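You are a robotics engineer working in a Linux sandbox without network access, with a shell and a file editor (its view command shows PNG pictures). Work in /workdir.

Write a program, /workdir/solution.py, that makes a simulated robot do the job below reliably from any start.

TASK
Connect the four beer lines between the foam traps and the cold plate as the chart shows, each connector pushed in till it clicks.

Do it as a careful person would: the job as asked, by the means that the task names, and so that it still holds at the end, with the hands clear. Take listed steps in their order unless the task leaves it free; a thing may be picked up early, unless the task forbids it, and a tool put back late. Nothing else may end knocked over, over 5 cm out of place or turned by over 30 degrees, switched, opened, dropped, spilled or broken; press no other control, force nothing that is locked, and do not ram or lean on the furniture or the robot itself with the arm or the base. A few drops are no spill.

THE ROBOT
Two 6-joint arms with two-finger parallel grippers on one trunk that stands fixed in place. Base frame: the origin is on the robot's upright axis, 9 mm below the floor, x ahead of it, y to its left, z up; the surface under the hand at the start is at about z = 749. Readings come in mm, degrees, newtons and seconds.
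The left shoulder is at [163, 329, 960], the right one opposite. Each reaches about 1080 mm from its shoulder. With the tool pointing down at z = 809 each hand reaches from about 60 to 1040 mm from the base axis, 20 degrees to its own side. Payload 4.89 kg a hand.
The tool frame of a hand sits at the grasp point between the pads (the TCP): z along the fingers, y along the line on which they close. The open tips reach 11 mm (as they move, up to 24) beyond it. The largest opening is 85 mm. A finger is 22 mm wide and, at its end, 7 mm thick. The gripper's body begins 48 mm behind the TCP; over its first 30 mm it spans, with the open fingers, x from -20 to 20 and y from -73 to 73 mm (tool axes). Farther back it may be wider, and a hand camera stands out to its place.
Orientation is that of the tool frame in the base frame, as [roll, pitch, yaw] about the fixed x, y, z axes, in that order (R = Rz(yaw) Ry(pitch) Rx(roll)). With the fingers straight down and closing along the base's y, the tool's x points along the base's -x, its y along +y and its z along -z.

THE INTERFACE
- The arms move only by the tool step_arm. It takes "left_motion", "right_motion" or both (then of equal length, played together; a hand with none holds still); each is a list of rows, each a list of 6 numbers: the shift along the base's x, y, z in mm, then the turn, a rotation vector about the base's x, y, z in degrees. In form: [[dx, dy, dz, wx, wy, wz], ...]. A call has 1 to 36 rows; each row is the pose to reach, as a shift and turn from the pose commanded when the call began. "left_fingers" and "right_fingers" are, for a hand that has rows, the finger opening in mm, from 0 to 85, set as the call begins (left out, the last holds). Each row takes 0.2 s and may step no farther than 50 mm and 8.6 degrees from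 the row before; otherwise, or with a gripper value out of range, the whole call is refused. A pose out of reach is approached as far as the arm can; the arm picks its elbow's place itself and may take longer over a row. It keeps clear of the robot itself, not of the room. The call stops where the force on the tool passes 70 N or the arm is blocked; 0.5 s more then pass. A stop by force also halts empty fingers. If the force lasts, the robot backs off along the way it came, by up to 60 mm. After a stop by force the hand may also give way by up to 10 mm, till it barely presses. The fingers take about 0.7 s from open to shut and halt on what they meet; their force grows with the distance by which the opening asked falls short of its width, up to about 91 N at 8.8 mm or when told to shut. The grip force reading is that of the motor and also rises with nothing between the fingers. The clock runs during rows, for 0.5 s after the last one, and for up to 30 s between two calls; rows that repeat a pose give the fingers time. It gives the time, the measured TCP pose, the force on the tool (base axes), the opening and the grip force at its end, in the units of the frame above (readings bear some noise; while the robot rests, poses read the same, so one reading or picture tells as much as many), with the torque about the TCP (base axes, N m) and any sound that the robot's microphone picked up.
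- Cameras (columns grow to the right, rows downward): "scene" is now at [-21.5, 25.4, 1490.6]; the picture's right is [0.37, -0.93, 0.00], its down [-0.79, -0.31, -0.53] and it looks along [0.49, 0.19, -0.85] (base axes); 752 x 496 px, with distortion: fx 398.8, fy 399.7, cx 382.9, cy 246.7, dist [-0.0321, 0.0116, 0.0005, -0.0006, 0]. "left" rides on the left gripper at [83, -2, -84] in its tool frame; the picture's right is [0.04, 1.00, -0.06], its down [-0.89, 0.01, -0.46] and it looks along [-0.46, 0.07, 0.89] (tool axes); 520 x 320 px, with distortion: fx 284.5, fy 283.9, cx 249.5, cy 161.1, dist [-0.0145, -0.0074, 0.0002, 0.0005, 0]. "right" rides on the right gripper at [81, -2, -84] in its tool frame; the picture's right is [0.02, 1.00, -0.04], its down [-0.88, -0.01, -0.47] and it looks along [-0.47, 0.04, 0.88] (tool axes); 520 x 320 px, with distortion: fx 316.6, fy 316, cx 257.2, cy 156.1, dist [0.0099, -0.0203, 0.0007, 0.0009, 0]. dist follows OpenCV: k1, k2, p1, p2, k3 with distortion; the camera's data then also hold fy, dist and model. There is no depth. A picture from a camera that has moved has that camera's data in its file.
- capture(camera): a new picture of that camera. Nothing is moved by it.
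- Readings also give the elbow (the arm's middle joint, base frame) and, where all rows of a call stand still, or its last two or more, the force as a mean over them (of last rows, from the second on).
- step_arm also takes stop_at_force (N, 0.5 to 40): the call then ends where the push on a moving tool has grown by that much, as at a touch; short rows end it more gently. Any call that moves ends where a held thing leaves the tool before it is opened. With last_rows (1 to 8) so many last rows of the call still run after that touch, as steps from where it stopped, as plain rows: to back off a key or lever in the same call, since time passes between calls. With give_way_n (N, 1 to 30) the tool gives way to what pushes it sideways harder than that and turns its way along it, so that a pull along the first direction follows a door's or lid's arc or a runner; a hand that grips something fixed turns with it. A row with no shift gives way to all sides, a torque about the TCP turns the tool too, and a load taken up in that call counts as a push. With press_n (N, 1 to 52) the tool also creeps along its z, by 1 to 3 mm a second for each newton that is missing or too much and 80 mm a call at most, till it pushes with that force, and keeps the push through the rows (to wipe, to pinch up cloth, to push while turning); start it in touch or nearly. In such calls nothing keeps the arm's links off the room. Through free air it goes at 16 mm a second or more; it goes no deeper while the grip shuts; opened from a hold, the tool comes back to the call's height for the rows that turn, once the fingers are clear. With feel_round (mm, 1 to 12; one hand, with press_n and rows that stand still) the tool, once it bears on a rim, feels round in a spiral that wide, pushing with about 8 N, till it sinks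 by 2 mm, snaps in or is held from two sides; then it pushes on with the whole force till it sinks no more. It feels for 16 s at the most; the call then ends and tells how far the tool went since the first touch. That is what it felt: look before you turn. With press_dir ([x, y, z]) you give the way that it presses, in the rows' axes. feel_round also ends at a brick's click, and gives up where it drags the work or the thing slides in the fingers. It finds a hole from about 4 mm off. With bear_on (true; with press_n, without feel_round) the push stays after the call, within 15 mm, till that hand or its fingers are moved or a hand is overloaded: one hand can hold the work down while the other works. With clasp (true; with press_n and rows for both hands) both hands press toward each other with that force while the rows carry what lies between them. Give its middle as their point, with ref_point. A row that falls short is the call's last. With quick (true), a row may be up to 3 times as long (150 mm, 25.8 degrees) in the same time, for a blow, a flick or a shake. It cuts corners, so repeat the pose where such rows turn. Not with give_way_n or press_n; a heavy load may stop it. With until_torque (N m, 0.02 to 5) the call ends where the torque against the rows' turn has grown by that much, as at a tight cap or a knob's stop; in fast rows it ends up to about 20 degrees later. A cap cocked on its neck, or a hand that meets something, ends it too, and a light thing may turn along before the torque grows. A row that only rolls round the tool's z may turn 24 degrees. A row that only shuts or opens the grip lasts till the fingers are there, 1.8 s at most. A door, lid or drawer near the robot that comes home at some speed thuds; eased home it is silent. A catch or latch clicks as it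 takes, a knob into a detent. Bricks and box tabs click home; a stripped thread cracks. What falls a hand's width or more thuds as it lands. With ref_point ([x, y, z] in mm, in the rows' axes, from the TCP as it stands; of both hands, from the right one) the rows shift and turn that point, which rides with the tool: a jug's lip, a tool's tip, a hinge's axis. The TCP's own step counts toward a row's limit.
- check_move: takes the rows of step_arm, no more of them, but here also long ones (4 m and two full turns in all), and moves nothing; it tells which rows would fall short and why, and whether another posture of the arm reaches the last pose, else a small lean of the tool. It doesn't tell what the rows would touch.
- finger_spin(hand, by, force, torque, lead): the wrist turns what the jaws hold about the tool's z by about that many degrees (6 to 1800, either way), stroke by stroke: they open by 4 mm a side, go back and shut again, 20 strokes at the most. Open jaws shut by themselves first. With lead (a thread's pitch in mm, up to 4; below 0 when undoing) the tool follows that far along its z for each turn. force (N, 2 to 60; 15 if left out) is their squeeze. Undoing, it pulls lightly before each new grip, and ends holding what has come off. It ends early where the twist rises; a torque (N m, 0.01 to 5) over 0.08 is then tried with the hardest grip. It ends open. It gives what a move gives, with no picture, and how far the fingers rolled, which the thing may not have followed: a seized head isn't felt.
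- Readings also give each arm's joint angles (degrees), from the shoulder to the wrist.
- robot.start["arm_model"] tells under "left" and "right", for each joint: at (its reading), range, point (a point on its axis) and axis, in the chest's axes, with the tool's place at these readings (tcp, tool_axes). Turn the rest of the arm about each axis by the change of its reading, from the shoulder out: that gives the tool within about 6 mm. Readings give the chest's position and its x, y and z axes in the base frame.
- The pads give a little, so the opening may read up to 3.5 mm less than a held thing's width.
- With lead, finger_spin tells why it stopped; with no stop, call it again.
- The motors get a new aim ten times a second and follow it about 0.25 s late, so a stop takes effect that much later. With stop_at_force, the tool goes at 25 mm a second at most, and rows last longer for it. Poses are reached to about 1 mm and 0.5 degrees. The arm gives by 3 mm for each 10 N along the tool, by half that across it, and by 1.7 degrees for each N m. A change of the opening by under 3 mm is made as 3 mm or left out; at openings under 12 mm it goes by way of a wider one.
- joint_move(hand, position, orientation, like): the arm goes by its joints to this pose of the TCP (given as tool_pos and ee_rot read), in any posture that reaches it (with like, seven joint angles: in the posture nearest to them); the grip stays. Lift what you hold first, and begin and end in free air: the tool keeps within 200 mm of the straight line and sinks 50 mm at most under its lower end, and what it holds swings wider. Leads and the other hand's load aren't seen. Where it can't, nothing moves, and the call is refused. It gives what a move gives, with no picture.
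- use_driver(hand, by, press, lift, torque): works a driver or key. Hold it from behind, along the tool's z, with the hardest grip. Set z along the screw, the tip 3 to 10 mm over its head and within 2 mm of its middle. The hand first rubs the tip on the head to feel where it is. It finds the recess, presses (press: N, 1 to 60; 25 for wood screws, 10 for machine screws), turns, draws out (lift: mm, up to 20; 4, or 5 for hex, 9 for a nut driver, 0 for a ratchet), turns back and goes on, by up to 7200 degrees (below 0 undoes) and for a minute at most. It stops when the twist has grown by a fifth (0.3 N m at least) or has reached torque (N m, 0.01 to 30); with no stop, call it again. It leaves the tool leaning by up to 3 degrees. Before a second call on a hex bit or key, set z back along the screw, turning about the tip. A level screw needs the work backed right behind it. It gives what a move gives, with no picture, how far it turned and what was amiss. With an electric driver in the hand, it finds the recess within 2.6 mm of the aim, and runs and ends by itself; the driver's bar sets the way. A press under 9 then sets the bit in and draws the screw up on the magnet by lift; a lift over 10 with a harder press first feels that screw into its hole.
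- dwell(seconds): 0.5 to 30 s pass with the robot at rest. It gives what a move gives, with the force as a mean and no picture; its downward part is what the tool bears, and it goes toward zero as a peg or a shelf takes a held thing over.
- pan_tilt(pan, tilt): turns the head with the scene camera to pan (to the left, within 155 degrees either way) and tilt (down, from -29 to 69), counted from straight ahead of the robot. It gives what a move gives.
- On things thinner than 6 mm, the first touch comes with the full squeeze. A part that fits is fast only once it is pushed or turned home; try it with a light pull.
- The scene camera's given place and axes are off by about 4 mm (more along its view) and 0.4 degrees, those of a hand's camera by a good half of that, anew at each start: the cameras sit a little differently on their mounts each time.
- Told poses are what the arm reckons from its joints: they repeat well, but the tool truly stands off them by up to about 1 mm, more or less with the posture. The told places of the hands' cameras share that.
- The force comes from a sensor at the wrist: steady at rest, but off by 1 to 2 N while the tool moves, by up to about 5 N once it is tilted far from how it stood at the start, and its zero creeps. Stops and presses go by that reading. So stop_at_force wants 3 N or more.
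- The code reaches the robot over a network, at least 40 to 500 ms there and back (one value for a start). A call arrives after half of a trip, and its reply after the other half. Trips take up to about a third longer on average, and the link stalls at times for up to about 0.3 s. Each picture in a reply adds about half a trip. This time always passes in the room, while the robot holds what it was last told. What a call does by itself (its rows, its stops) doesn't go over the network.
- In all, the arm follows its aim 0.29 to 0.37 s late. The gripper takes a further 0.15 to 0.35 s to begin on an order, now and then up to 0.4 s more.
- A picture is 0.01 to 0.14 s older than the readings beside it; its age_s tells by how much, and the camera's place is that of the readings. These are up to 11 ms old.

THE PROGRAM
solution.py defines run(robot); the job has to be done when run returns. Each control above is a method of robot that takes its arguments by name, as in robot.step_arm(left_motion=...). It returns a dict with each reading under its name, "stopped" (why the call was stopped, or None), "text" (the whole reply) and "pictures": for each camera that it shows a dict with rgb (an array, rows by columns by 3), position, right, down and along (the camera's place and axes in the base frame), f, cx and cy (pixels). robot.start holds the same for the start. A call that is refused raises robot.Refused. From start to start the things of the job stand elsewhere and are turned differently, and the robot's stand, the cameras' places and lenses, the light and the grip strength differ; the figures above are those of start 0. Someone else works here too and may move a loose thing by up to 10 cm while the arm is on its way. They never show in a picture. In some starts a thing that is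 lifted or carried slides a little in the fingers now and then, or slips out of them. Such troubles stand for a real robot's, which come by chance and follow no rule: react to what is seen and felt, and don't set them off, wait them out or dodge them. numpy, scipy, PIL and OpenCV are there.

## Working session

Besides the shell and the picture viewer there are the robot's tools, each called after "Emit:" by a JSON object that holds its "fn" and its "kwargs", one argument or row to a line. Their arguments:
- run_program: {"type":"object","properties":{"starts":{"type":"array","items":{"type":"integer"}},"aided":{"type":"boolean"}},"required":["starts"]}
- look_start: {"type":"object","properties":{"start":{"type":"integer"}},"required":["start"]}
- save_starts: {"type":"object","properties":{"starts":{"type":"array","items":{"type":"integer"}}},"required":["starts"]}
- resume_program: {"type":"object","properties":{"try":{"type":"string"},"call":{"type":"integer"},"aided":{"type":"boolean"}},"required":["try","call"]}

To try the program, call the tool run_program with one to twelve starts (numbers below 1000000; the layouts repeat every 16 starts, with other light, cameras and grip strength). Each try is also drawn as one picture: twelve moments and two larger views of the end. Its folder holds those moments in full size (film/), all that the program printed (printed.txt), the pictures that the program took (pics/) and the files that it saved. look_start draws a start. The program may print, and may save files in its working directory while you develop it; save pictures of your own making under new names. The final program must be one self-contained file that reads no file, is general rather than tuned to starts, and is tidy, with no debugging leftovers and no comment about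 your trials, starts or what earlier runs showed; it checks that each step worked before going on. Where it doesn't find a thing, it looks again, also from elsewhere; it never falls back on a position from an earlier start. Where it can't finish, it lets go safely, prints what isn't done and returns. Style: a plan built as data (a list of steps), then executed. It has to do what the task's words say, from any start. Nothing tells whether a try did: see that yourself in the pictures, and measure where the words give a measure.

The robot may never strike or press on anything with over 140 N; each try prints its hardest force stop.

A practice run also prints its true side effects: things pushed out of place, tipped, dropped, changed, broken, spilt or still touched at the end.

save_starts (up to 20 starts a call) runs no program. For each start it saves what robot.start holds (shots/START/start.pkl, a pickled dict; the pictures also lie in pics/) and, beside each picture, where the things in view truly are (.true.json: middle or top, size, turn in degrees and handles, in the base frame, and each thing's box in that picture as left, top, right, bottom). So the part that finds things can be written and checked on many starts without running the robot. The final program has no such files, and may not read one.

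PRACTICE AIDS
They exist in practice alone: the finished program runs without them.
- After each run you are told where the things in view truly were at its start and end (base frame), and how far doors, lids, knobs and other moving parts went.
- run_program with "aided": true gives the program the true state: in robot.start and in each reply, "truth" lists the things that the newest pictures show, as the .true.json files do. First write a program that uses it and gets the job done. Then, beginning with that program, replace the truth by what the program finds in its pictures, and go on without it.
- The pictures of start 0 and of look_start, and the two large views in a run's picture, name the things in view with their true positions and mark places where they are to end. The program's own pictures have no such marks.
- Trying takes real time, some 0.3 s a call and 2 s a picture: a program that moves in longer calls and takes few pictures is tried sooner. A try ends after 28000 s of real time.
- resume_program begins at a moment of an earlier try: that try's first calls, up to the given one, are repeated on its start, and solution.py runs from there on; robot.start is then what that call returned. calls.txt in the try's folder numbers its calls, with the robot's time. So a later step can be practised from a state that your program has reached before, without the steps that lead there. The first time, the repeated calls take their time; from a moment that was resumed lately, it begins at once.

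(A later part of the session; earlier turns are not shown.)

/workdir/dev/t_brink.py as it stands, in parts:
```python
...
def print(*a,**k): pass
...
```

Emit:
{"fn": "run_program", "kwargs": {
  "starts": [140,141,142,143]
}}

```text
start 140: the program ran to its end; ended at 1082 s after 599 calls; force stops 0; side effects: none; picture: runs/053_start140/film.png
truly, at the start (base frame, mm): red beer line middle [499.0, 131.0, 734.0]; red connector middle [529.0, 373.0, 738.0], turned 166.0 degrees; red connector middle [520.0, -108.0, 738.0], turned -176.0 degrees; yellow beer line middle [386.0, 165.0, 734.0]; yellow connector middle [313.0, 393.0, 738.0], turned 25.0 degrees; yellow connector middle [400.0, -78.0, 738.0], turned -180.0 degrees; blue beer line middle [452.0, 162.0, 734.0]; blue connector middle [480.0, 405.0, 738.0], turned 175.0 degrees; blue connector middle [439.0, -79.0, 738.0], turned 176.0 degrees; white beer line middle [444.0, 216.0, 736.0]; white connector middle [411.0, 457.0, 738.0], turned 13.0 degrees; white connector middle [468.0, -28.0, 738.0], turned -174.0 degrees; whisky box middle [496.0, -216.0, 749.0], turned -89.0 degrees; shortbread box middle [592.0, -226.0, 750.0], turned -101.0 degrees; whisky box middle [431.0, -194.0, 749.0], turned -88.0 degrees; tweed purse middle [738.0, -189.0, 743.0]
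truly, at the end (base frame, mm): red beer line middle [438.0, 226.0, 755.0]; red connector middle [537.0, 393.0, 769.0], turned 92.0 degrees; red connector middle [542.0, 86.0, 769.0], turned 93.0 degrees; yellow beer line middle [418.0, 228.0, 759.0]; yellow connector middle [538.0, 346.0, 769.0], turned 91.0 degrees; yellow connector middle [542.0, 134.0, 769.0], turned 90.0 degrees; blue beer line middle [439.0, 145.0, 750.0]; blue connector middle [539.0, 298.0, 769.0], turned 119.0 degrees; blue connector middle [543.0, -9.0, 769.0], turned -34.0 degrees; white beer line middle [428.0, 172.0, 750.0]; white connector middle [539.0, 251.0, 769.0], turned -92.0 degrees; white connector middle [543.0, 39.0, 769.0], turned -88.0 degrees; whisky box middle [431.0, -194.0, 749.0], turned -88.0 degrees; whisky box middle [361.0, -195.0, 749.0], turned -90.0 degrees; whisky box middle [496.0, -216.0, 749.0], turned -89.0 degrees; shortbread box middle [592.0, -226.0, 750.0], turned -101.0 degrees
Trying again: could not take the red line's connector for ALE: the fingers stand 23 mm apart, 9 mm above their place
Trying again: could not take the red line's connector for ALE: the fingers stand 22 mm apart, 5 mm above their place
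Trying again: could not take the yellow line's connector for PALE: the fingers stand 23 mm apart, 8 mm above their place
Trying again: could not take the yellow line's connector for PALE: the fingers stand 22 mm apart, 6 mm above their place
All four lines are connected as the chart shows.

start 141: the program ran to its end; ended at 921 s after 665 calls; force stops 0; side effects: none; picture: runs/053_start141/film.png
truly, at the start (base frame, mm): red beer line middle [771.0, 124.0, 740.0]; red connector middle [866.0, 350.0, 739.0], turned 141.0 degrees; red connector middle [684.0, -105.0, 739.0], turned 148.0 degrees; yellow beer line middle [659.0, 99.0, 735.0]; yellow connector middle [740.0, 328.0, 739.0], turned 165.0 degrees; yellow connector middle [547.0, -119.0, 739.0], turned -166.0 degrees; blue beer line middle [791.0, 42.0, 735.0]; blue connector middle [906.0, 247.0, 739.0], turned 166.0 degrees; blue connector middle [641.0, -149.0, 739.0], turned -34.0 degrees; white beer line middle [721.0, 32.0, 737.0]; white connector middle [847.0, 243.0, 739.0], turned 140.0 degrees; white connector middle [607.0, -187.0, 739.0], turned -25.0 degrees; whisky box middle [537.0, -259.0, 749.0], turned -119.0 degrees; whisky box middle [597.0, -295.0, 749.0], turned -122.0 degrees; whisky box middle [477.0, -223.0, 749.0], turned -121.0 degrees; shortbread box middle [665.0, -336.0, 748.0], turned -119.0 degrees
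truly, at the end (base frame, mm): red beer line middle [765.0, 89.0, 757.0]; red connector middle [936.0, 189.0, 771.0], turned -122.0 degrees; red connector middle [777.0, -76.0, 771.0], turned 59.0 degrees; yellow beer line middle [746.0, 84.0, 750.0]; yellow connector middle [911.0, 146.0, 770.0], turned 117.0 degrees; yellow connector middle [802.0, -34.0, 771.0], turned 3.0 degrees; blue beer line middle [720.0, 31.0, 749.0]; blue connector middle [885.0, 104.0, 771.0], turned 44.0 degrees; blue connector middle [725.0, -162.0, 771.0], turned 51.0 degrees; white beer line middle [700.0, 18.0, 751.0]; white connector middle [859.0, 61.0, 770.0], turned 61.0 degrees; white connector middle [751.0, -120.0, 771.0], turned 59.0 degrees; whisky box middle [537.0, -259.0, 749.0], turned -119.0 degrees; whisky box middle [597.0, -295.0, 749.0], turned -122.0 degrees; whisky box middle [477.0, -223.0, 749.0], turned -121.0 degrees; shortbread box middle [665.0, -336.0, 748.0], turned -119.0 degrees
Trying again: could not take the blue line's connector for socket 4: the fingers stand 22 mm apart, 7 mm above their place
Trying again: could not take the blue line's connector for socket 4: the fingers stand 23 mm apart, 10 mm above their place
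Trying again: could not push home the red line's connector for socket 2: could not ease the pin in: the pin sticks 4 mm deep
All four lines are connected as the chart shows.

start 142: the program ran to its end; ended at 723 s after 492 calls; force stops 0; side effects: none; picture: runs/053_start142/film.png
truly, at the start (base frame, mm): red beer line middle [810.0, 168.0, 747.0]; red connector middle [797.0, 415.0, 751.0], turned 179.0 degrees; red connector middle [849.0, -75.0, 751.0], turned -168.0 degrees; yellow beer line middle [676.0, 208.0, 747.0]; yellow connector middle [683.0, 452.0, 751.0], turned -174.0 degrees; yellow connector middle [623.0, -32.0, 751.0], turned 161.0 degrees; blue beer line middle [806.0, 148.0, 749.0]; blue connector middle [858.0, 388.0, 751.0], turned 159.0 degrees; blue connector middle [782.0, -96.0, 751.0], turned -3.0 degrees; white beer line middle [738.0, 164.0, 747.0]; white connector middle [757.0, 408.0, 751.0], turned -180.0 degrees; white connector middle [698.0, -79.0, 751.0], turned -21.0 degrees; whisky box middle [658.0, -237.0, 762.0], turned -94.0 degrees; whisky box middle [728.0, -241.0, 762.0], turned -92.0 degrees; whisky box middle [798.0, -245.0, 762.0], turned -95.0 degrees; brown carton left bottom flap middle [686.0, -418.0, 751.0], turned to 0.0 degrees (shut 90.0, open 0.0)
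truly, at the end (base frame, mm): red beer line middle [765.0, 178.0, 765.0]; red connector middle [873.0, 342.0, 783.0], turned 148.0 degrees; red connector middle [855.0, 33.0, 783.0], turned 83.0 degrees; yellow beer line middle [742.0, 184.0, 764.0]; yellow connector middle [870.0, 292.0, 783.0], turned 128.0 degrees; yellow connector middle [858.0, 82.0, 783.0], turned 11.0 degrees; blue beer line middle [755.0, 96.0, 762.0]; blue connector middle [867.0, 242.0, 783.0], turned -111.0 degrees; blue connector middle [850.0, -67.0, 783.0], turned 70.0 degrees; white beer line middle [746.0, 71.0, 769.0]; white connector middle [865.0, 192.0, 783.0], turned 102.0 degrees; white connector middle [853.0, -18.0, 783.0], turned 38.0 degrees; whisky box middle [728.0, -241.0, 762.0], turned -92.0 degrees; whisky box middle [658.0, -237.0, 762.0], turned -94.0 degrees; whisky box middle [798.0, -245.0, 762.0], turned -95.0 degrees; shortbread box middle [899.0, -210.0, 761.0], turned -120.0 degrees
truly, parts that move: brown carton left bottom flap turns from 90 (shut) to 0 (open) degrees: 0 at the start, 0 to 0 on the way, 0 at the end
All four lines are connected as the chart shows.

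start 143: the program ran to its end; ended at 594 s after 452 calls; force stops 0; side effects: none; picture: runs/053_start143/film.png
truly, at the start (base frame, mm): red beer line middle [365.0, 208.0, 745.0]; red connector middle [430.0, 442.0, 749.0], turned 158.0 degrees; red connector middle [371.0, -28.0, 749.0], turned 18.0 degrees; yellow beer line middle [317.0, 226.0, 745.0]; yellow connector middle [326.0, 470.0, 749.0], turned -175.0 degrees; yellow connector middle [317.0, -18.0, 749.0], turned -3.0 degrees; blue beer line middle [487.0, 175.0, 747.0]; blue connector middle [489.0, 419.0, 749.0], turned 2.0 degrees; blue connector middle [496.0, -68.0, 749.0], turned -176.0 degrees; white beer line middle [466.0, 283.0, 750.0]; white connector middle [440.0, 528.0, 749.0], turned 8.0 degrees; white connector middle [500.0, 39.0, 749.0], turned -172.0 degrees; shortbread box middle [563.0, -200.0, 758.0], turned -88.0 degrees; tweed purse middle [668.0, -141.0, 753.0]; whisky box middle [495.0, -221.0, 758.0], turned -87.0 degrees; whisky box middle [418.0, -213.0, 758.0], turned -90.0 degrees
truly, at the end (base frame, mm): red beer line middle [421.0, 227.0, 763.0]; red connector middle [525.0, 386.0, 779.0], turned -96.0 degrees; red connector middle [527.0, 79.0, 779.0], turned -3.0 degrees; yellow beer line middle [405.0, 222.0, 763.0]; yellow connector middle [525.0, 339.0, 779.0], turned 92.0 degrees; yellow connector middle [527.0, 126.0, 779.0], turned -11.0 degrees; blue beer line middle [424.0, 130.0, 760.0]; blue connector middle [525.0, 291.0, 779.0], turned -90.0 degrees; blue connector middle [528.0, -16.0, 779.0], turned -88.0 degrees; white beer line middle [406.0, 138.0, 767.0]; white connector middle [525.0, 244.0, 779.0],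 turned -90.0 degrees; white connector middle [527.0, 32.0, 779.0], turned -90.0 degrees; whisky box middle [357.0, -174.0, 758.0], turned -93.0 degrees; whisky box middle [418.0, -213.0, 758.0], turned -90.0 degrees; whisky box middle [495.0, -221.0, 758.0], turned -87.0 degrees; shortbread box middle [563.0, -200.0, 758.0], turned -88.0 degrees
All four lines are connected as the chart shows.
```

```bash
cd /workdir && md5sum solution.py && python3 - <<'E'
import cv2,numpy as np,glob
ims=[]
for n in range(128,144):
    d=sorted(glob.glob(f'runs/*_start{n}'))[-1]
    last=[sorted(glob.glob(f'{d}/pics/*_{h}.png'),key=lambda f:int(f.split('/')[-1].split('_')[0]))[-1] for h in ('left','right')]
    im=np.hstack([cv2.resize(cv2.imread(f)[::-1,::-1][40:280,s],(240,160),interpolation=cv2.INTER_AREA) for f,s in zip(last,(slice(120,480),slice(40,400)))])
    cv2.putText(im,str(n),(4,154),0,.55,(255,255,255),1); ims.append(im)
cv2.imwrite('dev/s.png',np.vstack([np.hstack(ims[k:k+4]) for k in range(0,16,4)]))
cv2.imwrite('dev/s2.png',np.vstack([cv2.imread(f'runs/052_start{n}/film.png')[600:] for n in (132,134)]))
E
```

```text
f7f5817dcb4af9f0eba0e8e7d4cf751d  solution.py
```

View /workdir/dev/s.png

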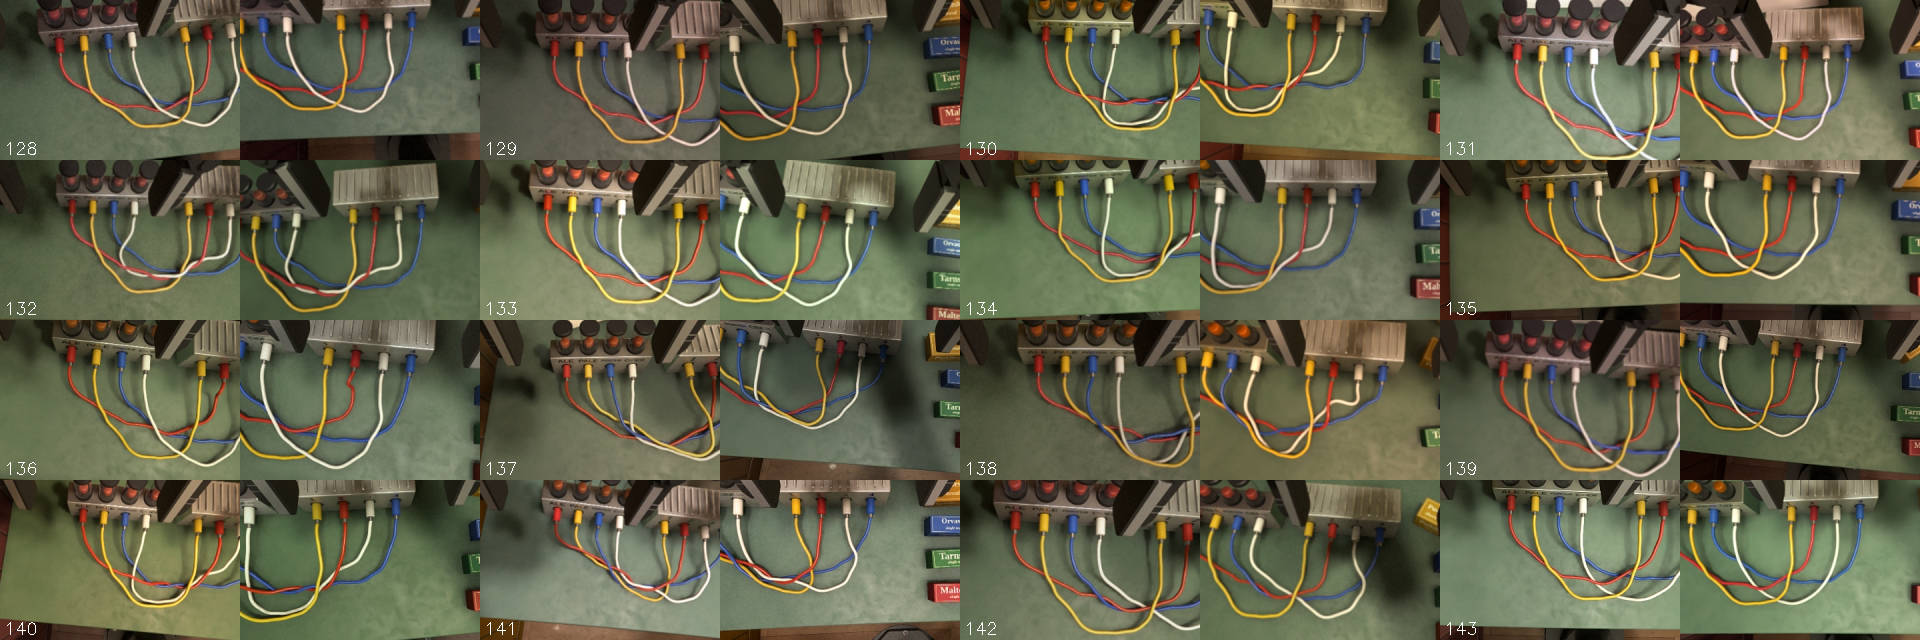

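View /workdir/dev/s2.png

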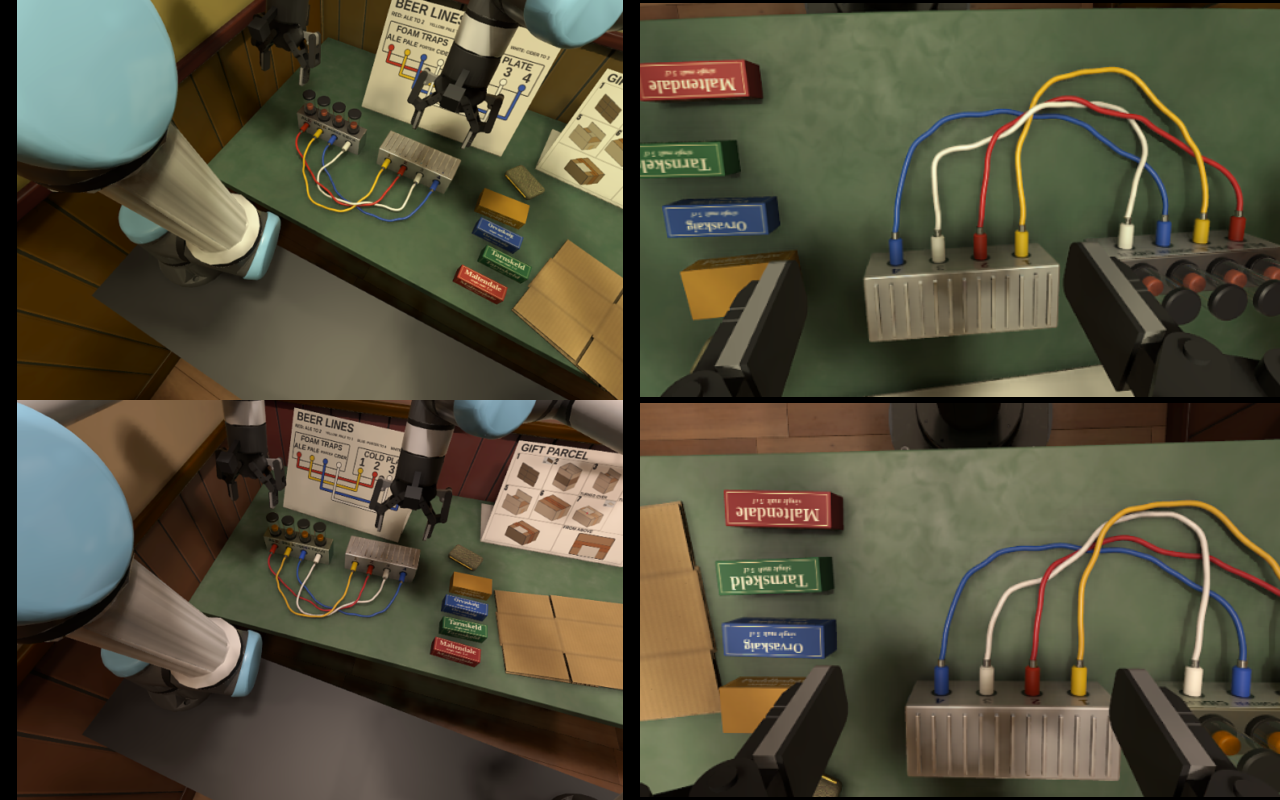

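```bash
cd /workdir && md5sum solution.py /tmp/final_052.py && wc -l solution.py && python3 -c "import ast;ast.parse(open('solution.py').read());print('parses')" && grep -nE "open\(|imread|np\.load|pickle|truth|imwrite" solution.py | head
```

```text
f7f5817dcb4af9f0eba0e8e7d4cf751d  solution.py
f7f5817dcb4af9f0eba0e8e7d4cf751d  /tmp/final_052.py
1976 solution.py
parses
```

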